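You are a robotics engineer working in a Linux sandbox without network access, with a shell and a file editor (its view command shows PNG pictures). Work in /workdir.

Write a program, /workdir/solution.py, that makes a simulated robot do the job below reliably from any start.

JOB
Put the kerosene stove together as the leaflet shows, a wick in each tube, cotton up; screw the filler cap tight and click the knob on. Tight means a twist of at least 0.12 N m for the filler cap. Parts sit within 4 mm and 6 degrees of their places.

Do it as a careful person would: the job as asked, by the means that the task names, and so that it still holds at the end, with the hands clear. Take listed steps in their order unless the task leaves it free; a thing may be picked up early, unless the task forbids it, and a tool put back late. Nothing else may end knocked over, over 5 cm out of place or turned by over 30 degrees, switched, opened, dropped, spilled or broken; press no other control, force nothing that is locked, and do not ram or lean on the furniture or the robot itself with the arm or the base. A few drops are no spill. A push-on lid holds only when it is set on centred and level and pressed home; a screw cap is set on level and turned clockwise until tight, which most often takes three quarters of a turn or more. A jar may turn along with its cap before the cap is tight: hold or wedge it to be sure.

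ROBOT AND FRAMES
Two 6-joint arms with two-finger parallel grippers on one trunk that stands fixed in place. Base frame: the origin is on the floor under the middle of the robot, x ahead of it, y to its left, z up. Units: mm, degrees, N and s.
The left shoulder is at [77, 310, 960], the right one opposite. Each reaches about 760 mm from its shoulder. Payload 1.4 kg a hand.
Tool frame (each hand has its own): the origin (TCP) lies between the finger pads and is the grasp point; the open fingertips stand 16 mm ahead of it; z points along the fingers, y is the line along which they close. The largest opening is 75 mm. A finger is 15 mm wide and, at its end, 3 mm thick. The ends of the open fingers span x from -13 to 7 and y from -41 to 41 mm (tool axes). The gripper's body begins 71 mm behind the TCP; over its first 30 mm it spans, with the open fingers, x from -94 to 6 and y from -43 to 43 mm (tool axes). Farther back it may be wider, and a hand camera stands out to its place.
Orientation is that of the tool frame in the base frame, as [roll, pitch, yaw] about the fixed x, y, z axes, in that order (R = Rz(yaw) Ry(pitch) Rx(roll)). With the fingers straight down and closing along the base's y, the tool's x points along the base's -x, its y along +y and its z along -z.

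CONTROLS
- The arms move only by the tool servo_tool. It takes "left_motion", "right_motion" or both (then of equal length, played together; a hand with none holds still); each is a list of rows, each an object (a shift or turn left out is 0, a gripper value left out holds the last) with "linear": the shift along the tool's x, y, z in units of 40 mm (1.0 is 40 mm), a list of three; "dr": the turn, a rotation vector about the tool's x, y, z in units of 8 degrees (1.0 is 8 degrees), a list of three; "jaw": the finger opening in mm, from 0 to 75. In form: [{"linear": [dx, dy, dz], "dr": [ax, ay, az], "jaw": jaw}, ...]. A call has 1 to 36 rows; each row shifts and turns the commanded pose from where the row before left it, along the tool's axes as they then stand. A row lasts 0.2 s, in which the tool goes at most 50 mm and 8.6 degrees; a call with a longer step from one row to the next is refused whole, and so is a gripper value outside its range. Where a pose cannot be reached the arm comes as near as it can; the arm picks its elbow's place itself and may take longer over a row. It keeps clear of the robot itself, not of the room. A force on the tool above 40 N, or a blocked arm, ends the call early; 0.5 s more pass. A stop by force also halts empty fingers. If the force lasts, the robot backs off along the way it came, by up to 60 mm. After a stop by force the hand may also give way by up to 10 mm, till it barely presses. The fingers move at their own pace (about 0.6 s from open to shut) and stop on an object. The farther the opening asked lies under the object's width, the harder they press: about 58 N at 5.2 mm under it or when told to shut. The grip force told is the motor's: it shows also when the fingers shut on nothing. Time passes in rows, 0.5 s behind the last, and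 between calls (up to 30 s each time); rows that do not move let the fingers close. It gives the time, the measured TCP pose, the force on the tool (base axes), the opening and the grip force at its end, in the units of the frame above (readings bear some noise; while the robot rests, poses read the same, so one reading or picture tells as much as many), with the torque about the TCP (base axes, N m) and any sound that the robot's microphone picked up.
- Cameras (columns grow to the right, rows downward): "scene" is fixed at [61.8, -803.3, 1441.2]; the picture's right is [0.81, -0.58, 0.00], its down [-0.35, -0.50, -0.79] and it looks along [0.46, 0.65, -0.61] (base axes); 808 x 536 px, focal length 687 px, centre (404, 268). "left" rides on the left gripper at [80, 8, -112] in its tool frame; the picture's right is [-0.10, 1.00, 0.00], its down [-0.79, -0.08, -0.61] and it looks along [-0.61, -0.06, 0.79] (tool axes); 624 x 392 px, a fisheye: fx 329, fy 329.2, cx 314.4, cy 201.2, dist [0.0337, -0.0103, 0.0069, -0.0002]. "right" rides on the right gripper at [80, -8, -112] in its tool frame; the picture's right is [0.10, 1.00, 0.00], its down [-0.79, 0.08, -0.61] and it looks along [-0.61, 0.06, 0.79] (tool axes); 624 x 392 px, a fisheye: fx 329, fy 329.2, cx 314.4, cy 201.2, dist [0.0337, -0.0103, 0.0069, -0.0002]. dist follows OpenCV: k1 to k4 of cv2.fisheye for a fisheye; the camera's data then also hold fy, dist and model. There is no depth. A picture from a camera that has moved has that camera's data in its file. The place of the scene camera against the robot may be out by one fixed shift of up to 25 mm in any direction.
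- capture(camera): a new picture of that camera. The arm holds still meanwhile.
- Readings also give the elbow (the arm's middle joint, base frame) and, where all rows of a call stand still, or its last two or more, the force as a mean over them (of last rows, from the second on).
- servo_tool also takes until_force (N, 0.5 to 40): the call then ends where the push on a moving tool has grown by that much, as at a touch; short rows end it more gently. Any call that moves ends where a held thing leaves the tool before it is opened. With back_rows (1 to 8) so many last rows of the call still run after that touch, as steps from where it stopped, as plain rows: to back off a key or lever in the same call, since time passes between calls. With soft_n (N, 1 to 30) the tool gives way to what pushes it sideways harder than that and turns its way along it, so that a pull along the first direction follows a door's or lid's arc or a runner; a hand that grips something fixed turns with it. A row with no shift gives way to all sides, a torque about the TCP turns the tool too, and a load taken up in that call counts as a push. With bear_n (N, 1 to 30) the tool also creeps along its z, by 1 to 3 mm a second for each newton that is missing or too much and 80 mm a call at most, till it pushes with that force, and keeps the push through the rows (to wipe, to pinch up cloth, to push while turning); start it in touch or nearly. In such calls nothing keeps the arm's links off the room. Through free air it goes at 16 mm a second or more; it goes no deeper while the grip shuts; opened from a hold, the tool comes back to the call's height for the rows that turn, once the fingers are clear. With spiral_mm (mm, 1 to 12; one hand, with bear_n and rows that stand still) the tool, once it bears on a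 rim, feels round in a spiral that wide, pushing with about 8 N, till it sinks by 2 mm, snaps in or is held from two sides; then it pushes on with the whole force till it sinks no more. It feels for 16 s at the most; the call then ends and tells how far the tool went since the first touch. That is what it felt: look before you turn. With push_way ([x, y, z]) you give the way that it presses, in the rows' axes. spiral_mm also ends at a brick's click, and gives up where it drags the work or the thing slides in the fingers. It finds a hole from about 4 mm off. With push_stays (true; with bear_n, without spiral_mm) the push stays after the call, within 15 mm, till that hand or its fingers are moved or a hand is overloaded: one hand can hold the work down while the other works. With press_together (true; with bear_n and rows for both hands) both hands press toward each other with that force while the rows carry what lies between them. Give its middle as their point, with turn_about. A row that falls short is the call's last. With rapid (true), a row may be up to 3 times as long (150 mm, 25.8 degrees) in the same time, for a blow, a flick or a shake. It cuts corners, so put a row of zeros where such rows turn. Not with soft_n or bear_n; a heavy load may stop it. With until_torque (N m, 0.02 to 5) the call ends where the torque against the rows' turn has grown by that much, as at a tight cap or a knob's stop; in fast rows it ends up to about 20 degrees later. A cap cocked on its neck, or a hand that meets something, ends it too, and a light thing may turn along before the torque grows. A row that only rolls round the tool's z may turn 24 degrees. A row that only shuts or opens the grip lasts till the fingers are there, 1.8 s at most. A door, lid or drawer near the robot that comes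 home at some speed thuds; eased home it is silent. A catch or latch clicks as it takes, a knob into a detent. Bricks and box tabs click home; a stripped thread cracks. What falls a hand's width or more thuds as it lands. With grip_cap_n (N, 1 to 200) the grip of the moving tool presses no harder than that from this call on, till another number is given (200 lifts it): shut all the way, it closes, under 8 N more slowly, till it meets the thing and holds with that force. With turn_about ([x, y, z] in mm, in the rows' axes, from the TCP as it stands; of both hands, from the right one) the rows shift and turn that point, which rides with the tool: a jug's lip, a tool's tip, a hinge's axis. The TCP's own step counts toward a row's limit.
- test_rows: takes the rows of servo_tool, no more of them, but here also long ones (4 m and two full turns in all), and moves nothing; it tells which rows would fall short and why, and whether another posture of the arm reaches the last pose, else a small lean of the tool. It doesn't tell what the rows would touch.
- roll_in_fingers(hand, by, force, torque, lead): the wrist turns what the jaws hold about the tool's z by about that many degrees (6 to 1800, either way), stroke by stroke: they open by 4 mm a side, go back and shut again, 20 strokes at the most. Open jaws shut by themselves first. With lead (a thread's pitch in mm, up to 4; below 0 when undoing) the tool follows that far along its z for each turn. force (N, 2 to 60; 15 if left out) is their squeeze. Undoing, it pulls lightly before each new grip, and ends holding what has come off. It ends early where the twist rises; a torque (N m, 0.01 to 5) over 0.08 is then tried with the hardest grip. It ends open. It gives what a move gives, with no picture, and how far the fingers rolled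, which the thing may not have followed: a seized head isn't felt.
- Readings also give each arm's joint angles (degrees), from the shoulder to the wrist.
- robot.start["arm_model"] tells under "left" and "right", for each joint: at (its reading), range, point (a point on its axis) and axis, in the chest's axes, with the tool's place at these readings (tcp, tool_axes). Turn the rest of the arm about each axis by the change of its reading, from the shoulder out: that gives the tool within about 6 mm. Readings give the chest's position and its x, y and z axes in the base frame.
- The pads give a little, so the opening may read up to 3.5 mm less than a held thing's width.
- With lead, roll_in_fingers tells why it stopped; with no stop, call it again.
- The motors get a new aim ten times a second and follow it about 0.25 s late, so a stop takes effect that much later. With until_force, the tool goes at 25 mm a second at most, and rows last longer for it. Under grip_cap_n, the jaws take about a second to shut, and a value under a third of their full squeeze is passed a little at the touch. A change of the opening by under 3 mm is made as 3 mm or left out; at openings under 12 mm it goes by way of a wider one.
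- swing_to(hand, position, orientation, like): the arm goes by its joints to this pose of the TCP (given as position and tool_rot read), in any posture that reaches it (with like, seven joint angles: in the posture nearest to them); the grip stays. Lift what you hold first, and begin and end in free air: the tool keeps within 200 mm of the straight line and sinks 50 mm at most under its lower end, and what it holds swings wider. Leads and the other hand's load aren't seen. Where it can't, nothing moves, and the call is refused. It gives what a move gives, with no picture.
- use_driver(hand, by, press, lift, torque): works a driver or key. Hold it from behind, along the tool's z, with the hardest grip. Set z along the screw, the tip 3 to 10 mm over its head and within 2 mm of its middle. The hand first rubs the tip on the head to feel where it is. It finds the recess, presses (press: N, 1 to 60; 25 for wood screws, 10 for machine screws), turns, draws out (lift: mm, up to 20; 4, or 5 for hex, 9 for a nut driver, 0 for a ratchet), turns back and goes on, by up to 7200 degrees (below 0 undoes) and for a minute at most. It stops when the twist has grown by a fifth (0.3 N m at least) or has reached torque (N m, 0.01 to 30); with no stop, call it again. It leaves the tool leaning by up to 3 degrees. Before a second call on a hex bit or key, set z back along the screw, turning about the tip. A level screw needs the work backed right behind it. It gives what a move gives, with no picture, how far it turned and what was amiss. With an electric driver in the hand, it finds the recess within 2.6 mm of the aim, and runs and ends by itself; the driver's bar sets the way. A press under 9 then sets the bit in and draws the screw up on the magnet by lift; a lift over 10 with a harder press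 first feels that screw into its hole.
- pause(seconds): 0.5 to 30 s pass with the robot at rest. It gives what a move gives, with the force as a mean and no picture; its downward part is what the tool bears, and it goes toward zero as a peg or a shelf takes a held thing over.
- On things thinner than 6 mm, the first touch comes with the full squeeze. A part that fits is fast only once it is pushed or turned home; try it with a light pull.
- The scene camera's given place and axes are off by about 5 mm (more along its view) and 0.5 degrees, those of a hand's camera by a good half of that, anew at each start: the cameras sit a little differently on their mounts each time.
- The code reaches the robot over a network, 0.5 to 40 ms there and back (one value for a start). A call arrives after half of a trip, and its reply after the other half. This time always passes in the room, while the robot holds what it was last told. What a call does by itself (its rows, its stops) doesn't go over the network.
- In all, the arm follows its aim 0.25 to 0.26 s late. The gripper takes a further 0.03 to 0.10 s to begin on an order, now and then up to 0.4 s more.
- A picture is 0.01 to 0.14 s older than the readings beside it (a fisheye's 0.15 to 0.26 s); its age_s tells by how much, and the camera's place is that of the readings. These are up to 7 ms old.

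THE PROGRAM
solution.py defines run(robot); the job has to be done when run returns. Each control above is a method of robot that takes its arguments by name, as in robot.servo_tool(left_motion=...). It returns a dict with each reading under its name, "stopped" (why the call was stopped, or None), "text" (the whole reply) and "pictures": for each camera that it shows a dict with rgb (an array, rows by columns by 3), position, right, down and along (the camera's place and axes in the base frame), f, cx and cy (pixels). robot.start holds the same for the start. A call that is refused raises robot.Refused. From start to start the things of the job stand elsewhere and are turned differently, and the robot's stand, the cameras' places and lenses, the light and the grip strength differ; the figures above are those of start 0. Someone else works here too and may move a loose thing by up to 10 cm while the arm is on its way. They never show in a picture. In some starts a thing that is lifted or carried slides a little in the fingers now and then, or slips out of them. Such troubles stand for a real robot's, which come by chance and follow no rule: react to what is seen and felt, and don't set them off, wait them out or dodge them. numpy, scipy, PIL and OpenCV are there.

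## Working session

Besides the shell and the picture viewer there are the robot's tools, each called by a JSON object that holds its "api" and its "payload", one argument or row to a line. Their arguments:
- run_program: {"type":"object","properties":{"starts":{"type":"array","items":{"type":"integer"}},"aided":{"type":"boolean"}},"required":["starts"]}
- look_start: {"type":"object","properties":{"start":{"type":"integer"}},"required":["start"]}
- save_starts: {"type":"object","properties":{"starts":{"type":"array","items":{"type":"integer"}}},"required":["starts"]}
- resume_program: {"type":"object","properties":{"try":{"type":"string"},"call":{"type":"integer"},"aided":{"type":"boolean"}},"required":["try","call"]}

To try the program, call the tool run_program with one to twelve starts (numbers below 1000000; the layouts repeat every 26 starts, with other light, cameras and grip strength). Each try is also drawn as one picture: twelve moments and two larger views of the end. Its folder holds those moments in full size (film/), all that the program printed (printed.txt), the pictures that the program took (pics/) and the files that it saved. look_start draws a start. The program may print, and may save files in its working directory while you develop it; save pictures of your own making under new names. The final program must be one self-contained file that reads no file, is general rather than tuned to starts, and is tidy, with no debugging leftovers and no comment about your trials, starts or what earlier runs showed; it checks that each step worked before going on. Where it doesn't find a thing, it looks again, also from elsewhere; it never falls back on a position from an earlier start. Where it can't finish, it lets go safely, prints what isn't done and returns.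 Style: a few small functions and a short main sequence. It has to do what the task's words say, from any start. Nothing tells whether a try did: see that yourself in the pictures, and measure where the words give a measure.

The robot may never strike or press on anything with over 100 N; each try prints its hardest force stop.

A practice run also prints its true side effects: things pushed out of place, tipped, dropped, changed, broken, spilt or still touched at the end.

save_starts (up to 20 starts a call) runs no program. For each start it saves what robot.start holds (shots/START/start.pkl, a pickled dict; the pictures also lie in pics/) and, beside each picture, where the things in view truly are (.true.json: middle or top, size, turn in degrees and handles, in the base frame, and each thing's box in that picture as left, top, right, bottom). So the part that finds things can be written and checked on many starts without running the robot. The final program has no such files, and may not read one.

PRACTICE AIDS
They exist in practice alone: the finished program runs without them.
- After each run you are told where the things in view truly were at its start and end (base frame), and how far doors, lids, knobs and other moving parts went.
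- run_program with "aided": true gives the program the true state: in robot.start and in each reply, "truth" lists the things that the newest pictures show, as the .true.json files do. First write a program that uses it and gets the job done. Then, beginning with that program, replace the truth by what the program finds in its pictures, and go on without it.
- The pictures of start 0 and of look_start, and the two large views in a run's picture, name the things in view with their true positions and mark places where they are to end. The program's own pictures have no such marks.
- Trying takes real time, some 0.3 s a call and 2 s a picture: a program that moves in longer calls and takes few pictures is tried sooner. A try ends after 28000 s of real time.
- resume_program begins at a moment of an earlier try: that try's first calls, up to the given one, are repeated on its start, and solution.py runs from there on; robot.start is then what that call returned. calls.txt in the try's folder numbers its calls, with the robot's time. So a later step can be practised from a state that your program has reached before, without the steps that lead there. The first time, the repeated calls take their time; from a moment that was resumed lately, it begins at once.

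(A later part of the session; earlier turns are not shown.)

```bash
cd /workdir && cat src/d_world.py src/e_arm.py src/e_parts.py
```

```text
# ---------------------------------------------------------------- what is known of the room

class Thing:
    """A rigid body, posed in the frame of whatever carries it. While it is not found, its pose is None.

    The arms keep farther from it by its berth."""

    def __init__(self, world, shape, pose=None, carrier=None, spreads=np.zeros(6), berth=0):
        self.world, self.shape, self.pose, self.carrier, self.berth = world, shape, pose, carrier, berth
        self.slot = world.reserve(spreads)
        world.things.append(self)

    def place(self, change=None):
        """Its pose in the world, were the world's state changed so."""
        pose = self.pose if change is None else self.pose @ twist(change[self.slot])
        return self.carrier.place(change) @ pose if self.carrier else pose

    def gain(self):
        """How it moves in the world as the state changes."""
        rows = self.carrier.gain() if self.carrier else np.zeros((6, len(self.world.state)))
        rows[:, self.slot] += adjoint(self.place())
        return rows

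    def middle(self):
        return apply(self.place(), self.shape.middle)[0]

    def put(self, pose, spreads=0, carrier=None):
        """Forgets what was known of the thing and sets it down anew."""
        self.pose, self.carrier = pose, carrier
        self.world.cov[self.slot], self.world.cov[:, self.slot] = 0, 0
        if pose is not None:
            self.loosen(spreads)

    def loosen(self, spreads):
        """Allows for a shift and turn in the carrier's axes, about the pads that hold it or its middle."""
        pivot = PAD * Z if isinstance(self.carrier, Arm) else apply(self.pose, self.shape.middle)[0]
        root = adjoint(inv(self.pose) @ frame(pivot)) * spreads
        self.world.cov[self.slot, self.slot] += root @ root.T


class World:
    """A Kalman filter over the poses of all things, the robot's stand and the errors of its arms."""

    def __init__(self):
        self.state, self.cov = np.zeros(0), np.zeros((0, 0))
        self.things, self.parts, self.arms, self.mover, self.clicked = [], [], [], None, False
        self.rng = np.random.default_rng(0)
        self.stand, self.stove = Thing(self, STAND, berth=12), Thing(self, STOVE)
        self.board, self.table = (Thing(self, shape, frame(), berth=-2) for shape in (BOARD, TABLE))
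        self.rack, self.leaflet = Thing(self, RACK, frame()), Thing(self, LEAFLET, frame())
        self.landmarks = [self.stove, self.board, self.rack]

    def reserve(self, spreads):
        n, k = len(self.state), len(spreads)
        self.state, self.cov = np.pad(self.state, (0, k)), np.pad(self.cov, (0, k))
        self.cov[n:, n:] = np.diag(np.square(spreads))
        return slice(n, n + k)

    def found(self, skip=()):
        return [thing for thing in self.things if thing.pose is not None and thing not in skip]

    def moving(self):
        return [thing for arm in self.arms for thing in arm.body]

    def view(self, camera, change=None):
        """Poses in the camera's frame, were the state changed so."""
        to_camera = inv(camera.place(change))
        return {thing: to_camera @ thing.place(change) for thing in self.found((camera,))}

    def match(self, picture, things, search=True):
        """Fits the things' outlines to the picture. Gives the fitted contour; nothing is learnt yet."""
        eye = picture.camera.gain()
        rows = np.concatenate([adjoint(inv(thing.place())) @ (thing.gain() - eye) for thing in things])
        sizes, ways = np.linalg.eigh(rows @ self.cov @ rows.T)
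        gain = self.cov @ rows.T @ (ways[:, sizes > 1e-6] / np.sqrt(sizes[sizes > 1e-6]))
        moves, x = (rows @ gain).reshape(len(things), 6, -1), np.zeros(gain.shape[1])
        for reach in (None, 7, 4, 2)[not search:]:
            contour = Contour(picture, self.view(picture.camera, gain @ x), things, 3 if reach else 4)
            shift = moves[contour.owner].transpose(0, 2, 1) @ contour.shift
            if reach:
                x, cov = contour.refine(shift, x, reach)
            else:
                x = contour.search(shift, x, self.rng)
        contour.change, contour.learnt = gain @ x, gain @ (np.eye(len(x)) - cov) @ gain.T
        contour.quality, contour.surprise = contour.found.sum() / (np.where(contour.clear, 1, .7).sum() + 3), x @ x
        return contour

    def learn(self, contour):
        self.state, self.cov = self.state + contour.change, self.cov - contour.learnt
        for thing in self.found():
            thing.pose = thing.pose @ twist(self.state[thing.slot])
            self.state[thing.slot] = 0

    def see(self, pictures, things, jolt=None):
        """Learns where the things are, and gives how well each picture shows them.

        Three guesses compete: the things are just where they were thought to be, or near there, or the first
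        has been jolted by such spreads. The last is believed only on good evidence."""
        before, outcomes = (self.state, self.cov, [thing.pose for thing in self.things]), []
        for doubt, search, spreads in ((.02, False, 0), (0, True, 0), (.12, True, jolt))[:2 + (jolt is not None)]:
            self.recall(*before)
            things[0].loosen(spreads)
            contours = []
            for picture in pictures:
                contours.append(self.match(picture, things, search))
                if contours[-1].quality > .35:
                    self.learn(contours[-1])
            worth = np.mean([contour.quality - .01 * contour.surprise for contour in contours]) - doubt
            outcomes.append((worth, contours, (self.state, self.cov, [thing.pose for thing in self.things])))
        _, contours, after = max(outcomes, key=lambda outcome: outcome[0])
        self.recall(*after)
        return [contour.quality for contour in contours]

    def recall(self, state, cov, poses):
        self.state, self.cov = state.copy(), cov.copy()
        for thing, pose in zip(self.things, poses):
            thing.pose = pose

    def clearance(self, points, radii=0, skip=(), easy=()):
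        """The least gap, up to FAR, round each set of bunches of balls. Easy things may be passed closely."""
        gaps, radii = np.full(len(points), FAR), np.broadcast_to(radii, points.shape[1])
        reach = norm(points - points[:, :, :1], axis=3).max(2)
        for thing in self.found(skip):
            away = norm(points[:, :, 0] - thing.middle(), axis=2) - thing.shape.radius - thing.berth
            i, j = np.nonzero(away - reach - radii < gaps[:, None])
            scale, margin = (4, thing.berth + 2) if thing in easy else (1, thing.berth)
            for count in (1, BUNCH):
                own = apply(inv(thing.place()), points[i, j, :count].reshape(-1, 3))
                gap = thing.shape.distance(own).reshape(-1, count).min(1) - radii[j] - margin
                np.minimum.at(gaps, i, gap * scale)
                i, j = np.array([i, j])[:, (gap - reach[i, j]) * scale < gaps[i]]
        return gaps


# ---------------------------------------------------------------- arms

LINKS = ((0, 0, 0), (20, 0, 0), (0, 0, 264), (245, 0, 60), (74, 0, 0), (0, 0, 0))
AXES = np.array([Z, Y, Y, Y, Z, X])
FLANGE = frame((166.4, 0, -44), 90 * Y)
LIMITS = np.array([(-140, -88, -66, -88, -88, -118), (140, 118, 85, 88, 88, 118)])
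LEVERS = np.array([7, 7, 6, 4, 3, 2])  # mm that the hand moves for a degree of each joint
STIFFNESS = np.array([80, 80, 80, 10, 10, 10]) * 1000 * RAD  # N mm a degree
FRICTION = .28  # degrees by which a joint trails its command
SAG = np.array([[8], [1.5]])  # the most that a command is shifted and turned to make up for a miss
SHAKE = FRICTION * np.array([2, -2, 1.7, -1.7, 1.4, -1.4, 1, -1, .6, -.6, 0])
PARKED = 35, -15, 5, 82, 0, 0
WAVES = 30
PAD = 7  # the pads' middle lies this far ahead of the TCP
OPEN = 75
FAR = 50.
FINGER_SKIN = bunches(np.r_[FINGERS[1].skin(9), [p for p in FINGERS[1].skin(4) if p[2] > -8]]).reshape(-1, 3)


class Arm:
    """One arm with its gripper and camera. Its joints' errors are learnt from the pictures."""

    def __init__(self, robot, world, side):
        self.robot, self.world, self.side = robot, world, side
        model = robot.start['arm_model'][side]['point']
        self.root = frame(np.add(robot.start['chest position'], (*model[0][:2], model[1][2])))
        self.waves, self.phases = world.rng.normal(0, 1 / 55, (6, WAVES)), world.rng.uniform(0, 7, WAVES)
        self.slot = world.reserve(np.tile(np.r_[.15, 1.3, np.full(WAVES, .7 * np.sqrt(2 / WAVES))], 6))
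        self.camera = Thing(world, CAMERA, None, self, (1.5, 1.5, 3, .2, .2, .2))
        self.fingers = [Thing(world, FINGERS[k], None, self) for k in (1, -1)]
        self.limbs = [Thing(world, shape, None, world.stand) for shape in LIMBS]
        self.body = [self.camera, *self.fingers, *self.limbs, Thing(world, HAND, frame(), self)]
        for thing in self.body:
            thing.berth = 15
        self.read(robot.start)
        self.order, self.jaw, self.load, self.sag = self.reading, OPEN, None, np.zeros((2, 3))
        data = robot.start['pictures'][side]
        mount = frame(data['position'])
        mount[:3, :3] = np.c_[data['right'], data['down'], data['along']]
        self.camera.pose = twist(untwist(inv(self.reading) @ mount))
        self.skin = bunches(np.r_[HAND.skin(12), apply(self.camera.pose, CAMERA.skin(10))])
        world.mover = self

    def other(self):
        return self.world.arms[self is self.world.arms[0]]

    def read(self, reply):
        turn = Rotation.from_euler('xyz', reply[self.side + '_tool_rot'], degrees=True)
        self.reading = frame(reply[self.side + '_position'], turn.as_rotvec(degrees=True))
        self.reply, self.width, self.joints = reply, reply[self.side + '_gripper_width'], self.solve(self.reading)
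        self.fingers[0].pose, self.fingers[1].pose = frame(np.outer((.5, -.5), self.width * Y))
        for limb, joint, slant in zip(self.limbs, self.chain(self.joints)[1:], (0, np.arctan2(245, 60) / RAD, 90, 0)):
            limb.pose = joint @ spin(Y, slant)

    def chain(self, joints):
        """Frames of the six joints and of the tool, in the robot's frame."""
        frames = [self.root]
        for link, axis, angle in zip(LINKS, AXES, np.moveaxis(joints, -1, 0)):
            frames.append(frames[-1] @ frame(link, np.multiply.outer(angle, axis)))
        return np.array(np.broadcast_arrays(*frames[1:], frames[-1] @ FLANGE))

    def solve(self, pose):
        """Joint angles for poses in the robot's frame; out of reach, the elbow comes out straight."""
        wrist = inv(self.root) @ pose @ inv(FLANGE)
        x, y, z = np.moveaxis(wrist[..., :3, 3], -1, 0)
        swing = np.arctan2(y, x) / RAD
        m = spin(Z, -swing) @ wrist
        dip = np.arctan2(-m[..., 2, 0], m[..., 0, 0])
        out, up = np.hypot(x, y) - 74 * np.cos(dip) - 20, z + 74 * np.sin(dip)
        upper, fore = 264, np.hypot(245, 60)
        bend = np.arccos(np.clip((out ** 2 + up ** 2 - upper ** 2 - fore ** 2) / (2 * upper * fore), -1, 1))
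        lift = np.arctan2(out, up) - np.arctan2(fore * np.sin(bend), upper + fore * np.cos(bend))
        elbow = bend - np.arctan2(245, 60)
        return np.stack([swing * RAD, lift, elbow, dip - lift - elbow, np.arcsin(np.clip(m[..., 1, 0], -1, 1)),
                         np.arctan2(-m[..., 1, 2], m[..., 1, 1])], -1) / RAD

    def error_terms(self, joints):
        """Each joint's error is a passing part, a fixed one and smooth waves over the posture."""
        waves = np.cos(joints @ self.waves + self.phases)
        return np.concatenate([np.ones(waves.shape[:-1] + (2,)), waves], -1)

    def error(self, joints, change=None):
        weights = self.world.state[self.slot] + (0 if change is None else change[self.slot])
        return self.error_terms(joints) @ weights.reshape(6, -1).T

    def frames(self, joints, change=None):
        """Where the joints and the tool truly are in the world at these readings."""
        return self.world.stand.place(change) @ self.chain(joints + self.error(joints, change))

    def place(self, change=None):
        return self.frames(self.joints, change)[-1]

    def gain(self):
        rows = self.world.stand.gain()
        moves = np.array([adjoint(f)[:, 3:] @ axis for f, axis in zip(self.frames(self.joints), AXES)])
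        rows[:, self.slot] = np.kron(moves.T, self.error_terms(self.joints))
        return rows

    def joints_for(self, pose):
        """The joint readings at which the tool truly has these poses in the world."""
        true = self.solve(inv(self.world.stand.pose) @ pose)
        return true - self.error(true - self.error(true))

    def slack(self, joints):
        return np.minimum(joints - LIMITS[0], LIMITS[1] - joints).min(-1)

    def clearance(self, joints, jaw, load=None, skip=(), easy=()):
        """The least gap around the arm, its hand and the bunched points of a load, at each posture."""
        frames = self.frames(joints)
        links = [frames[k, :, :3, 3] * (1 - t) + frames[k + 1, :, :3, 3] * t
                 for k, count in ((2, BUNCH - 5), (3, 4)) for t in np.linspace(0, 1, count)]
        points = [np.stack(links, 1), apply(frames[4], 65 * Z[None]), apply(frames[-1], self.skin.reshape(-1, 3))]
        points += [apply(frames[-1] @ frame(np.multiply.outer(jaw / 2, side * Y)), FINGER_SKIN * (1, side, 1))
                   for side in (1, -1)]
        points += [] if load is None else [apply(frames[-1], load.reshape(-1, 3))]
        points = np.concatenate(points, 1).reshape(len(joints), -1, BUNCH, 3)
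        radii = np.r_[42, [1] * len(self.skin), [0] * (points.shape[1] - len(self.skin) - 1)]
        return self.world.clearance(points, radii, [*self.body, self.load, *skip], easy)

    def bend(self, joints, push=0):
        """How far the command must lead the soft joints to bear the load and to press straight down."""
        frames = self.chain(joints)
        axes, origins = np.einsum('j...ik,jk->...ji', frames[:-1, ..., :3, :3], AXES), frames[:-1, ..., :3, 3]
        forces = [(PAD * Z, -push)]
        if self.load:
            forces.append((apply(self.load.pose, self.load.shape.middle)[0], self.load.weight))
        return sum((np.cross(apply(frames[-1], at[None]) - np.moveaxis(origins, 0, -2), Z) * axes).sum(-1)
                   * np.asarray(force)[..., None] for at, force in forces) / STIFFNESS

    def send(self, joints, rest=2, **options):
        """Commands postures, one a row."""
        poses = self.chain(np.reshape(joints, (-1, 6)))[-1]
        poses = [self.order, *poses @ twist((self.sag @ poses[:, :3, :3]).reshape(-1, 6))]
        steps = [untwist(inv(a) @ b) for a, b in zip(poses, poses[1:])]
        steps = [row for step in steps for row in split(step)] + [np.zeros(6)] * rest
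        rows = [{'linear': (s[:3] / 40).tolist(), 'dr': (s[3:] / 8).tolist(), 'jaw': float(self.jaw)} for s in steps]
        for motion in batches(rows, 36):
            before = self.joints
            self.read(self.robot.servo_tool(**{self.side + '_motion': motion}, **options))
            self.drift(abs(self.joints - before))
            self.world.clicked |= any(sound in self.reply['text'] for sound in ('snap', 'click'))
            if self.reply['stopped'] or 'short by' in self.reply['text']:
                lead = 0 if self.reply['stopped'] else self.bend(self.joints)
                self.order, self.sag = self.chain(self.joints + lead)[-1], 0 * self.sag
                raise Trouble(f'the {self.side} arm was stopped: {self.reply["stopped"] or "out of reach"}')
        self.order = poses[-1]

    def drift(self, travel):
        """Lets the passing part of each joint's error fade and be renewed as the joints move."""
        world, k = self.world, np.arange(self.slot.start, self.slot.stop, WAVES + 2)
        keep = np.exp(-.03 - travel / 3 - travel.sum() / 100)
        world.state[k] *= keep
        world.cov[k] *= keep[:, None]
        world.cov[:, k] *= keep
        world.cov[k, k] += .15 ** 2 * (1 - keep ** 2)

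    def route(self, goal, margin=18):
        """A chain of postures to the goal that keeps clear of everything, by two random trees that meet."""
        ends, rng = np.array([self.joints, goal]), self.world.rng
        load = self.load and bunches(apply(self.load.pose, self.load.shape.skin(8)))
        room = self.clearance(ends, self.jaw, load) - 1.5

        def clear(a, b):
            joints = np.linspace(a, b, int(norm((b - a) * LEVERS) / 12) + 2)
            need = np.minimum(margin, (room + .05 * norm((joints[:, None] - ends) * LEVERS, axis=2)).min(1))
            return all((self.clearance(joints[k], self.jaw, load) >= need[k]).all()
                       for k in (np.s_[::-5], np.s_[:]))
        trees = [[ends[0]]], [[ends[1]]]
        for k in range(2000):
            own, other = trees[k % 2], trees[1 - k % 2]
            branch, size = own[rng.integers(len(own))], rng.uniform(.3, 1) * min(120 + 3 * k, 200)
            if k:
                pose = self.chain(branch[-1] + (other[0][0] - branch[-1]) * rng.uniform(0, .8) ** 3)[-1]
                node = self.solve(frame(rng.normal((-.2, 0, .8), .2 + min(k, 80) / 200) * size) @ pose
                                  @ frame(turn=rng.normal(0, min(k, 80) / 1000, 3) * size))
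                if self.slack(node) < 2 or not clear(branch[-1], node):
                    continue
                branch = branch + [node]
                own.append(branch)
            rest = min(other, key=lambda way: norm((way[-1] - branch[-1]) * LEVERS))
            if clear(branch[-1], rest[-1]):
                nodes = (branch + rest[::-1])[::1 - k % 2 * 2]
                for i in range(len(nodes)):
                    del nodes[i + 1:next((j for j in range(len(nodes) - 1, i + 1, -1) if clear(nodes[i], nodes[j])), 0)]
                return nodes
        raise Trouble(f'no clear way for the {self.side} arm')

    def travel(self, pose):
        """Goes to a pose round everything that is known, easing at each corner of the way."""
        corners, joints, self.world.mover = self.route(self.joints_for(pose)), [], self
        for a, b in zip(corners, corners[1:]):
            ends = self.chain(np.linspace(a, b, 9))[-1]
            steps = np.abs([untwist(inv(p) @ q) for p, q in zip(ends, ends[1:])])
            n = int(12 * max(norm(steps[:, :3], axis=1).max() / (22 if self.load else 38),
                             norm(steps[:, 3:], axis=1).max() / 7)) + 1
            t = np.arange(1, n + 1)[:, None] / n
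            joints += [*a + (b - a) * t * t * (3 - 2 * t)]
        self.glide(np.array(joints))

    def glide(self, joints, push=0, **options):
        """Runs through postures, allowing for the joints' give and friction."""
        way = np.tanh(np.diff(joints, axis=0, prepend=[self.joints]) / .03)
        self.send(joints + self.bend(joints, push) + FRICTION * way, **options)

    def slide(self, pose, speed=10, **options):
        """Goes straight to a nearby pose."""
        step = untwist(inv(self.place()) @ pose)
        n = int(max(norm(step[:3]) / speed, norm(step[3:]) / 5)) + 1
        self.glide(self.joints_for(self.place() @ twist(np.arange(1, n + 1)[:, None] / n * step)), **options)

    def settle(self, pose, within=.8):
        """Shakes the joints through their friction onto a pose that is already near."""
        goal = self.joints_for(pose)
        for k in range(4):
            if norm((self.place() - pose)[:3, 3] * (1, 1, .3)) < within:
                break
            miss = untwist(inv(self.reading) @ self.chain(goal)[-1]).reshape(2, 3) @ self.reading[:3, :3].T
            self.sag = np.clip(self.sag + .5 * (k > 0) * miss, -SAG, SAG)
            self.send(goal + self.bend(goal) + np.outer(SHAKE, np.sign(goal - self.joints)))

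    def grip(self, jaw, force=200):
        self.jaw = jaw
        self.send([], rest=6, grip_cap_n=force)

    def pose_at(self, posture):
        """The tool's pose for a posture of the left arm, which the right one mirrors."""
        return self.frames(np.multiply(posture, (np.sign(self.root[1, 3]), 1, 1, 1, 1, 1)))[-1]

    def park(self):
        if norm((self.place() - self.pose_at(PARKED))[:3, 3]) > 40:
            self.travel(self.pose_at(PARKED))

    def look(self):
        return Picture(self.robot.capture(camera=self.side)['pictures'][self.side], self.camera)

    def glance(self):
        """Takes a picture, and learns from it where the hand and the stove are."""
        world, picture = self.world, self.look()
        world.stove.loosen((.2, .2, 0, 0, 0, .1))
        world.see([picture], world.landmarks, (8, 8, 0, 0, 0, 4))
        return picture


def split(step):
    """A step as equal rows that are short enough for the servo."""
    n = int(max(norm(step[:3]) / 48, norm(step[3:]) / 8.3)) + 1
    ends = twist(np.arange(n + 1)[:, None] / n * step)
    return [untwist(inv(a) @ b) for a, b in zip(ends, ends[1:])]


# ---------------------------------------------------------------- parts

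UPRIGHT = frame()
ROUND = spin(Z, np.arange(0, 360, 10))
HOVER = 40
PLAY = 10  # the fingers open this much wider than a part to leave it


def lying(shape):
    return frame((-shape.middle[2], 0, shape.rings[:, 2].max()), 90 * Y)


def flipped(shape):
    return frame(2 * shape.middle[2] * Z, 180 * X)


class Part(Thing):
    """A loose part: where it belongs, how it may lie about and how it is handled.

    Pads are the points (x, y, z, yaw, dislike) that it may be held at. Stages are the heights over
    its seat at which it is lined up; from the height of drop it is let go. If it stays higher than
    snag, it has caught on something. Spins leave it as it is."""

    def __init__(self, world, name, shape, seat, pads, width, weight, stages, rests=(UPRIGHT,), spins=ROUND,
                 base=None, drop=0, snag=5, force=200):
        super().__init__(world, shape)
        world.parts.append(self)
        self.name, self.seat, self.base, self.rests, self.spins = name, frame(seat), base or world.stove, rests, spins
        self.weight, self.stages, self.drop, self.snag, self.force = weight, stages, drop, snag, force
        self.play, self.source, self.last = 16, None, None
        pads, leans = np.array(pads, float)[:, None], np.arange(-180, 180, 5)
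        grips = spin(Z, pads[..., 3]) @ pointing(pads[..., :3], 0, leans)
        self.grips = (grips @ frame(np.outer((-PAD, -PAD - 3), Z))[:, None, None]).reshape(-1, 4, 4)
        self.dislike = grid((0, .5), pads[:, 0, 4], 0 * leans).sum(1)
        self.widths = np.full(len(self.grips), float(width))

    def allow_end_grips(self):
        ends = frame(self.shape.middle, np.outer((90, -90), X)) @ frame((-PAD - 3) * Z)
        self.grips, self.dislike = np.r_[self.grips, ends], np.r_[self.dislike, 1, 1]
        self.widths = np.r_[self.widths, [2 * self.shape.middle[2]] * 2]

    def choose(self, k):
        """Settles on a grip."""
        self.grip, self.width = self.grips[k], self.widths[k]

    def lodged(self):
        """Whether it sits on the stove or in a cup, where it cannot be shoved about."""
        return bool(self.carrier) or norm(self.middle()[:2] - CUPS, axis=1).min() < 8

    def lose(self):
        self.last = self.place()
        self.put(None)

    def keep_way_up(self):
        """A sleeve looks the same from both ends. It is taken to lie as it last did, or as toppled off the board."""
        way = off_board(self.middle())[1] if self.last is None else self.last[:3, 2]
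        if self.shape in (INNER, OUTER, SHIELD) and tilt_of(self.pose) > 45 and self.pose[:3, 2] @ way < 0:
            self.pose = self.pose @ flipped(self.shape)

    def fits(self, opening):
        return max(.7, self.width - 3.5) < opening < self.width + 4


def stove_parts(world):
    """The parts in the leaflet's order."""
    cap = Part(world, 'filler cap', CAP, (*NECK, 90), [(0, 0, 12, 0, 0), (0, 0, 14, 0, 1.5), (-3, 0, 16, 0, 5)], 29, .3,
               (12,), (UPRIGHT, lying(CAP), flipped(CAP)), snag=3)
    knob = Part(world, 'knob', KNOB, (*PIN, 68), [(0, 0, z, 0, abs(z - 18) / 10) for z in (17, 21, 12)], 21.5, .1,
                (17,), (lying(KNOB), UPRIGHT, flipped(KNOB)))
    knob.allow_end_grips()
    pads = [(0, 0, 42, 0, 0), (5, 0, 40, 0, 4), (-5, 0, 40, 0, 4)]
    wicks = [Part(world, f'wick {k + 1}', WICK, (*TUBES[tube], PAN_FLOOR), pads, 9, 0, (32,), (lying(WICK),),
                  drop=10, force=25) for k, tube in enumerate((0, 7, 1, 6, 2, 5, 3, 4))]
    inner = Part(world, 'inner sleeve', INNER, PAN_FLOOR * Z, [(0, 0, z, 0, (76 - z) / 26) for z in (76, 68, 50)],
                 58, 1, (56, 32), (UPRIGHT, lying(INNER)))
    spreader = Part(world, 'flame spreader', SPREADER, 80 * Z, [(0, 0, 26, 0, 0)], 12.6, .3, (13,), base=inner)
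    outer = Part(world, 'outer sleeve', OUTER, PAN_FLOOR * Z, [(0, 51.5, 86, 0, 0)], 2.7, 1.5, (114, 56, 32))
    shield = Part(world, 'heat shield', SHIELD, PAN_FLOOR * Z, [(0, 68.5, 102, 0, 0)], 3.5, 2.5, (136, 40, 12))
    support = Part(world, 'pan support', SUPPORT, POST_SHOULDER * Z,
                   [(r, 0, 16, yaw, .3 * (r > 0)) for r in (-50, 50) for yaw in (30, 90)], 3.5, 3.3, (17,),
                   spins=ROUND[::12])
    return cap, knob, wicks, inner, spreader, outer, shield, support
```

```bash
cd /workdir && cat src/f_find.py src/g_plan.py
```

```text
# ---------------------------------------------------------------- finding things

CELL = 2
BALL = unit(np.random.default_rng(0).normal(size=(1000, 4)))[:, :3]
FIELD = np.arange(-300, 260, CELL), np.arange(-680, 620, CELL)


def off_board(spots):
    """How far spots lie outside the board's edge, and the way out."""
    faces = BOARD.blocks[1][0]
    faces = faces[abs(faces[:, 2]) < .5]
    gaps = spots[..., :2] @ faces[:, :2].T + faces[:, 3]
    return gaps.max(-1), faces[gaps.argmax(-1), :3]


def sightings(picture, shape, rests):
    """Where a shape may be, best first: (score, spot, rest), from round edges and patches of its paint."""
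    world, found = picture.camera.world, []
    view = {thing: inv(picture.camera.place()) @ thing.place() for thing in world.found((world.board, world.table))}
    coarse = grid(*[np.arange(1.5, n, 4) for n in picture.rgb.shape[:2]])[:, ::-1]
    free = np.isinf(cast(view, picture.rays(coarse))[0]).reshape(picture.rgb.shape[0] // 4, -1)
    free = cv2.resize(cv2.erode(np.float32(free), None), picture.rgb.shape[1::-1])
    own = np.max([likeness(picture.looks, paint) for paint in np.unique(shape.bands[:, 6]).astype(int)], 0)
    own = np.clip((own - np.max([likeness(picture.looks, paint) for paint in BACKGROUND], 0)) / 4, -.2, 1)
    layers = np.float32(np.dstack([picture.rgb, free, own]))
    radius, top = max(map(tuple, shape.rings[:, 2:]))
    u = np.arange(-(1.5 * radius // CELL), 1.5 * radius // CELL + 1) * CELL
    offset = np.add.outer(u, 1j * u)
    ring, disc = np.exp(-.5 * ((abs(offset) - radius) / CELL) ** 2), abs(offset) < radius
    ring, disc = ring / ring.sum() * np.exp(2j * np.angle(offset)), 1.4 * disc / disc.sum() - .9 / disc.size
    for rest, floor in product(rests, (0, TABLE_TOP)):
        cells = grid(*FIELD, [floor + (top if tilt_of(rest) < 45 else rest[2, 3] / (1 + (tilt_of(rest) > 135)))])
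        cells = cells.reshape(len(FIELD[0]), -1, 3)
        pixels = picture.project(apply(inv(picture.camera.place()), cells))
        flat = cv2.remap(layers, np.float32(pixels), None, cv2.INTER_LINEAR)
        seen = flat[..., 3] * picture.holds(pixels)
        along_x, along_y = np.gradient(flat[..., :3], axis=(0, 1))
        slope = along_x + 1j * along_y
        edge = seen * (slope ** 2).sum(2) / ((abs(slope) ** 2).sum(2) + 60)
        score = sum(cv2.filter2D(np.float32(image), -1, np.float32(kernel)) for image, kernel in
                    ((edge.real, ring.real), (edge.imag, ring.imag), (seen * flat[..., 4], disc)))
        outside = off_board(cells)[0]
        score *= (outside > 0) & (outside < 190) & (cells[..., 0] > TABLE_EDGE) if floor else (outside < radius)
        peaks = (score == cv2.dilate(score, np.ones((max(15, len(u) // 3 | 1),) * 2))) & (score > .2)
        found += [(value, spot * (1, 1, 0), rest) for value, spot in zip(score[peaks], cells[peaks])]
    return sorted(found, key=lambda lead: -lead[0])


def resting(shape, spot, rest):
    """Poses at a spot: on the board, on the table, or tipped over the board's edge."""
    outside, way = off_board(spot)
    reach = shape.rings[:, 2].max()
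    poses = [raised(frame(spot) @ rest, z) for z, fits in ((0, outside < 6), (TABLE_TOP, outside > reach - 8)) if fits]
    if -12 < outside < reach + 8 and tilt_of(rest) < 45:
        sine = -TABLE_TOP / max(reach + max(outside, 0) - 2, 22)
        foot = spot + (TABLE_TOP + reach * sine) * Z - way * sine * shape.middle[2]
        poses.append(frame(foot, np.cross(Z, way) * np.arcsin(sine) / RAD) @ rest)
    return poses


def patch(picture, thing, change=None):
    """The share of the thing that is in sight, and how well the picture has its paint there."""
    view = thing.world.view(picture.camera, change)
    pose = view.pop(thing)
    rays = unit(apply(pose, thing.shape.middle + thing.shape.radius * BALL))
    (depth, paint), (other, behind) = cast({thing: pose}, rays), cast(view, rays)
    pixels = picture.project(rays)
    shows, looks = (depth < other) & picture.holds(pixels), sample(picture.looks, pixels)
    rival = np.maximum(likeness(looks, behind), likeness(looks[:, None], np.arange(len(PAINTS))).max(1) - 4.5)
    gain = np.clip((likeness(looks, paint) - rival) / 4, -1, 1)
    return shows.sum() / (np.isfinite(depth).sum() + 1), gain[shows].sum() / (shows.sum() + 5)


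def score(picture, part):
    """How well the part shows in the picture near its pose, how much outline speaks for it, and the fitted pose."""
    contour = part.world.match(picture, [part])
    share, paint = patch(picture, part, contour.change)
    return (contour.quality + .3 * paint) * min(1, share / .6), (contour.found - .4).sum(), part.place(contour.change)


def unsure(part, pose, shift):
    """Spreads of a part that rests at about this pose."""
    tipped = 5 < tilt_of(pose) < 45
    return shift, shift, .5 + 2 * tipped, 5 * tipped, 5 * tipped, 10


def identify(picture, part, least):
    """Puts the part where the picture shows it best, or nowhere. Gives the score."""
    part.put(None)
    leads, fits = sightings(picture, part.shape, part.rests), []
    poses = [] if part.last is None else [part.last, part.base.place() @ part.seat]
    for rest in part.rests:
        yaws = range(0, 360, 30) if abs(tilt_of(rest) - 90) < 45 else range(0, 360 // len(part.spins), 20)
        spots = [spot for _, spot, own in leads if own is rest]
        spots = [spot for k, spot in enumerate(spots) if all(norm(spot - other) > 8 for other in spots[:k])]
        for spot, yaw in product(spots[:2 + (len(yaws) == 1)], yaws):
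            poses += resting(part.shape, spot, spin(Z, yaw) @ rest)
    for pose in poses:
        part.put(pose, unsure(part, pose, 3 + min(part.shape.radius, 40) / 4))
        value, proof, fit = score(picture, part)
        fits.append((value - .04 * (5 < tilt_of(pose) < 45), proof, fit))
    least = max([least] + [fit[0] - .08 for fit in fits])
    value, _, pose = max((fit for fit in fits if fit[0] > least), key=lambda fit: fit[1], default=(0, 0, None))
    part.put(pose, 0 if pose is None else unsure(part, pose, 2))
    return value


def view(world, points, distance, along=0 * Z):
    """A picture of some points from well above the board, by the arm that is better placed for it."""
    views = [(*vantage(arm, points, distance, 30, along, floor=165, skip=arm.other().body), arm) for arm in world.arms]
    cost, pose, arm = min(views, key=lambda option: option[0])
    if np.isinf(cost):
        raise Trouble('no place to look from')
    arm.other().park()
    arm.jaw = OPEN
    arm.travel(pose)
    return arm.glance()


def confirm(world, part, leads):
    """Looks at the leads from nearer, the best first, until two views agree on where the part is."""
    for _, spot in sorted(leads, key=lambda lead: -lead[0])[:3]:
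        value = identify(view(world, spot + part.shape.radius * BALL[:60] * (.8, .8, .3), 280), part, .5)
        if value and any(value + other > 1.25 and norm(at - part.middle()) < 18 for other, at in leads):
            return part.keep_way_up()
        part.put(None)


def survey(world, parts, spots):
    """Looks round each spot for the parts, then makes sure of each."""
    leads = {part: [] for part in parts}
    for spot in spots:
        picture = view(world, spot + grid((-120, -40, 40, 120), (-100, 0, 100), (10,)), 380)
        for part in parts:
            value = identify(picture, part, .45)
            leads[part] += [(value, part.middle())] if value else []
        for part in parts:
            part.put(None)
    for part in parts:
        confirm(world, part, leads[part])


def find(world, parts):
    """Looks for the parts: first near where they last were, then all over the board and beside it."""
    rounds = [[part.last[:3, 3] * (1, 1, 0)] for part in parts if part.last is not None] * 2
    rounds += [[(-80, y, 0) for y in (260, 20, -200, -420)], [(-40, y, 0) for y in (-520, -310, -100, 140, 380)]] * 2
    for spots in rounds:
        parts = [part for part in parts if part.pose is None]
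        if parts:
            survey(world, parts, spots)


def flanks(picture, poses):
    """How well a wick shows at each pose, by edges that no known thing accounts for, and by its darker tin end."""
    coarse = grid(*[np.arange(.5, n, 2) for n in picture.rgb.shape[:2]])[:, ::-1]
    paint = cast(picture.camera.world.view(picture.camera), picture.rays(coarse))[1]
    bare = np.float32(paint == PAINT['board']).reshape(picture.rgb.shape[0] // 2, -1)
    bare, light = cv2.resize(cv2.erode(bare, None), picture.rgb.shape[1::-1]), picture.hue[..., 2]
    down, right = np.gradient(cv2.GaussianBlur(light, (0, 0), .8))
    edge = bare * (right + 1j * down) ** 2 / (right ** 2 + down ** 2 + .025 ** 2)
    layers = np.float32(np.dstack([edge.real, edge.imag, .15 * (1 - bare), cv2.blur(light, (5, 5))]))
    axis = apply(inv(picture.camera.place()) @ poses, np.outer(np.linspace(3, 49, 8), Z))
    pixels = picture.project(axis)
    across = unit(pixels[:, -1:] - pixels[:, :1])[..., ::-1] * (1, -1)
    step, (x, y) = 4.3 * picture.focal * across / norm(axis, axis=2, keepdims=True), np.moveaxis(across, 2, 0)
    match = np.stack([x * x - y * y, 2 * x * y, 1 + 0 * x], 2) * picture.holds(pixels)[..., None]
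    sides = [(sample(layers, pixels + k * step)[..., :3] * match).sum(2) @ np.repeat((.16, .09), 4) for k in (1, -1)]
    contrast = sample(layers, pixels)[..., 3] @ np.repeat((-.25, .25), 4)
    return np.min(sides, 0) + .5 * np.max(sides, 0) + np.clip(contrast, -.2, .1)


def find_wick(world, wick):
    """Looks from three sides for a dropped wick: lying or standing on the board, or standing on a cup.

    One that was lost over the stove is felt for in its tube."""
    spot = wick.last[:3, 3] * (1, 1, 0)
    if norm(spot) < 60:
        return wick.put(world.stove.place() @ wick.seat, 1)
    spots = spot + grid(*[np.arange(-130, 130, 2.5)] * 2, [0])
    spots = spots[off_board(spots)[0] < 0]
    rims = spots[norm(spots[:, None, :2] - CUPS, axis=2).min(1) < 11] + 14 * Z
    rests = np.r_[[UPRIGHT], spin(Z, np.arange(0, 360, 15)) @ lying(WICK)]
    poses = np.r_[frame(rims), (frame(spots)[:, None] @ rests).reshape(-1, 4, 4)]
    value = 0
    for angle in (-50, 0, 50):
        picture = view(world, spot + 90 * BALL[:60] * (1, 1, .2), 280, np.r_[polar(2, angle), 0])
        value += np.concatenate([flanks(picture, some) for some in batches(poses, 40000)]) / 3
    if value.max() > .45:
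        wick.put(poses[value.argmax()], 1)


def stand_fits(picture):
    """Where the robot would stand if each green patch in the picture were the stove: (quality, pose)."""
    world, fits = picture.camera.world, []
    stand, leads = world.stand.pose, sightings(picture, STOVE, [UPRIGHT])
    world.stove.put(UPRIGHT, (1, 1, 0, 0, 0, .5))
    for _, spot, _ in leads[:6]:
        pose = frame(-spot) @ stand
        for _ in range(2):
            world.stand.put(pose, (15, 15, 5, .2, .2, 2))
            contour = world.match(picture, world.landmarks)
            pose = world.stand.place(contour.change)
        fits.append((contour.quality, pose))
    world.stand.put(stand)
    world.stove.put(None)
    return fits


def find_stove(world):
    """Calibrates the cameras on the fingers, and learns from the stove where the robot stands."""
    for swing in (-20, -35, -5):
        fits = []
        for arm in sorted(world.arms, key=lambda arm: -abs(arm.reading[1, 3])):
            arm.travel(arm.pose_at((swing, -12, 2, 84, 0, 0)))
            picture = arm.look()
            world.see([picture], arm.fingers)
            fits += [(*fit, arm) for fit in stand_fits(picture) if fit[0] > .45]
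        if fits:
            _, pose, arm = max(fits, key=lambda fit: fit[0])
            world.stand.put(pose, (8, 8, 3, .2, .2, 1))
            world.stove.put(UPRIGHT, (1, 1, 0, 0, 0, .5))
            return arm.glance(), arm.other().glance()
    raise Trouble('not found: stove')


# ---------------------------------------------------------------- choosing postures

ELBOW_ROOM = 190  # a part that lies farther from another is not in the way of a hand that takes it


def strain(arm, tools, rise, jaw, skip=(), easy=(), least=2):
    """How awkward it is to come straight down onto each of these tool poses; infinite if it can't be done."""
    joints = arm.joints_for(np.array([raised(tools, h) for h in np.linspace(0, rise, 4 if rise else 1)]))
    slack = arm.slack(joints).min(0)
    gap = np.where(slack > min(3, least + 1), FAR, least)
    for stage in joints:
        for k in batches(np.flatnonzero(gap > least), 100):
            gap[k] = np.minimum(gap[k], arm.clearance(stage[k], np.broadcast_to(jaw, len(gap))[k], None, skip, easy))
    posture = (((joints[0] - (0, 20, 0, 45, 0, 0)) / 110) ** 2).sum(-1)
    return np.where(gap > least, 12 / np.maximum(slack, 1) + 12 / np.maximum(gap, 1) + posture, np.inf)


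def vantage(arm, points, distance, slant, along=0 * Z, rise=0, floor=0, skip=()):
    """The cost and the tool pose of a clear view of the points: from about so far and so far off the vertical,
    and along a given line if it can be."""
    world, mount, rng = arm.world, arm.camera.pose, arm.world.rng
    yaw, lean, below, far = rng.uniform((-130, -15, 12, .9), (130, 60, 30, 1.45), (700, 4)).T
    sight = mount[:3, 3] + (far * distance)[:, None] * np.c_[-np.sin(below * RAD), 0 * below, np.cos(below * RAD)]
    tools = pointing(points.mean(0), yaw, lean) @ frame(-sight)
    cost = strain(arm, tools, rise, OPEN, skip, least=30) + ((lean + below - slant) / 20) ** 2 + 4 * far
    cost -= 4 * abs(unit((tools @ mount)[:, :3, 3] - points.mean(0)) @ along)
    cost[tools[:, 2, 3] < floor] = np.inf
    own, best = world.view(arm.camera), np.argsort(cost)[:30]
    for k in best[np.isfinite(cost[best])]:
        eye = inv(tools[k] @ mount)
        view = {thing: pose if thing in arm.body else eye @ arm.camera.place() @ pose
                for thing, pose in own.items() if thing not in skip}
        seen = apply(eye, points)
        framed = abs(seen[:, :2]) < seen[:, 2:] * (1.1, .62)
        cost[k] += 8 * np.mean(~framed.all(1) | (cast(view, unit(seen))[0] < norm(seen, axis=1) - 3))
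    k = best[cost[best].argmin()]
    return cost[k], tools[k]


def hidden(part, places):
    """Whether something other than the arms stands between the part and each of these places."""
    world, rays = part.world, places - part.middle()
    view = {thing: frame(-part.middle()) @ thing.place() for thing in world.found([part, *world.moving()])}
    return cast(view, unit(rays))[0] < norm(rays, axis=1)


def grip_costs(arm, part, pose, seated=False):
    """The cost of each of a part's grips under each of its spins, were it at this pose."""
    world, tools = arm.world, pose @ part.spins[:, None] @ part.grips
    lean, roll = np.arctan2(-tools[..., 2, 0], -tools[..., 2, 2]) / RAD, tools[..., 2, 1] / RAD
    cost, ok = np.full(lean.shape, np.inf), (abs(lean) < 66) & (abs(roll) < 25)
    jaw = np.broadcast_to(np.minimum(OPEN, part.widths + (PLAY if seated else part.play)), ok.shape)
    part.put(pose)
    cost[ok] = strain(arm, raised(tools[ok], part.drop * seated), part.stages[0] + 15 if seated else HOVER,
                      jaw[ok], arm.other().body, (part, world.board, world.table))
    if not seated:
        cost[ok] += 30 * hidden(part, (tools[ok] @ arm.camera.pose)[:, :3, 3] - 15 * Z)
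    return cost + ((lean - 10) / 30) ** 2 + (roll / 10) ** 2 + part.dislike


def seat_costs(arm, part, seats):
    """How awkward it is to bring the part, as it now sits in the hand, to each of these poses on its base."""
    tools = raised(part.base.place() @ seats @ inv(part.pose), part.drop)
    return strain(arm, tools, part.stages[0] + 15 - part.drop, part.width + PLAY, arm.other().body, least=-1)


def way_stations(world, part, blocked):
    """Poses, chosen by chance, in which the part could rest on free patches of the board, away from a blocked part."""
    spots, turns = world.rng.normal((-140, -150, 0), (65, 150, 0), (300, 3)), world.rng.uniform(0, 360, (300, 1)) * Z
    poses = frame(spots, turns) @ world.rng.choice(part.rests[:2], 300)
    apart = not blocked or norm(spots - blocked.middle(), axis=1) > ELBOW_ROOM
    poses = poses[(off_board(spots)[0] < -part.shape.radius) & apart]
    skip = [part, world.board, world.table, *world.moving()]
    gaps = world.clearance(apply(poses[:, None], bunches(part.shape.skin(8))), 0, skip)
    return [poses[k] for k in np.argsort(-gaps)[:8] if gaps[k] > 15]


def plan(world, part, blocked=None):
    """The next move of a part toward its seat: the arm, the part's poses at both ends, and whether it is the last.

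    Where no grip serves at both ends, or where the part only has to make room for a blocked one,
    the way leads over other resting poses on the board."""
    start = part.place()
    for part.play in (16, 8):
        poses, options = [start, part.base.place() @ part.seat], []
        for patience in range(22, 100, 7):
            options += [[grip_costs(arm, part, pose, k == 1) for arm in world.arms]
                        for k, pose in enumerate(poses) if k >= len(options)]
            costs = np.min(options, 2)
            moves = (costs[:, None] + costs).reshape(len(poses), len(poses), -1)
            moves[1, 0] += np.inf if blocked else 0
            total, before = dijkstra(moves.min(2) + 6, indices=1, return_predecessors=True)
            if total[0] < patience:
                to = before[0]
                k, g = np.unravel_index(moves[0, to].argmin(), costs.shape[1:])
                part.choose(g)
                return world.arms[k], *(poses[i] @ part.spins[options[i][k][:, g].argmin()] for i in (0, to)), to == 1
            poses += way_stations(world, part, blocked) if np.isfinite(costs[0]).any() else []
    part.put(start, 1)


def neighbour(world, part):
    """The loose part that lies nearest to this one, if any is near enough to be in the way."""
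    away = {other: norm(other.middle() - part.middle()) for other in world.parts
            if other is not part and {other, other.base} <= {*world.found()} and not other.lodged()}
    return min((other for other in away if away[other] < ELBOW_ROOM),
               key=lambda other: away[other] - other.shape.radius, default=None)


def plan_strokes(world, part):
    """The arm and the angle for the longest easy clockwise strokes round a part."""
    pose = part.place()
    costs = np.array([grip_costs(arm, part, pose) for arm in world.arms])
    arcs = np.maximum.accumulate([np.roll(costs, steps, 1) for steps in range(13)])[2:]
    arcs += 40 / np.arange(2, 13)[:, None, None, None]
    steps, k, first, g = np.unravel_index(arcs.argmin(), arcs.shape)
    part.put(inv(part.base.place()) @ pose @ part.spins[first], (.5, .5, 2, 1, 1, 0), part.base)
    if np.isinf(arcs.min()):
        raise Trouble(f'no room to turn the {part.name}')
    part.choose(g)
    return world.arms[k], 10 * (steps + 2)
```

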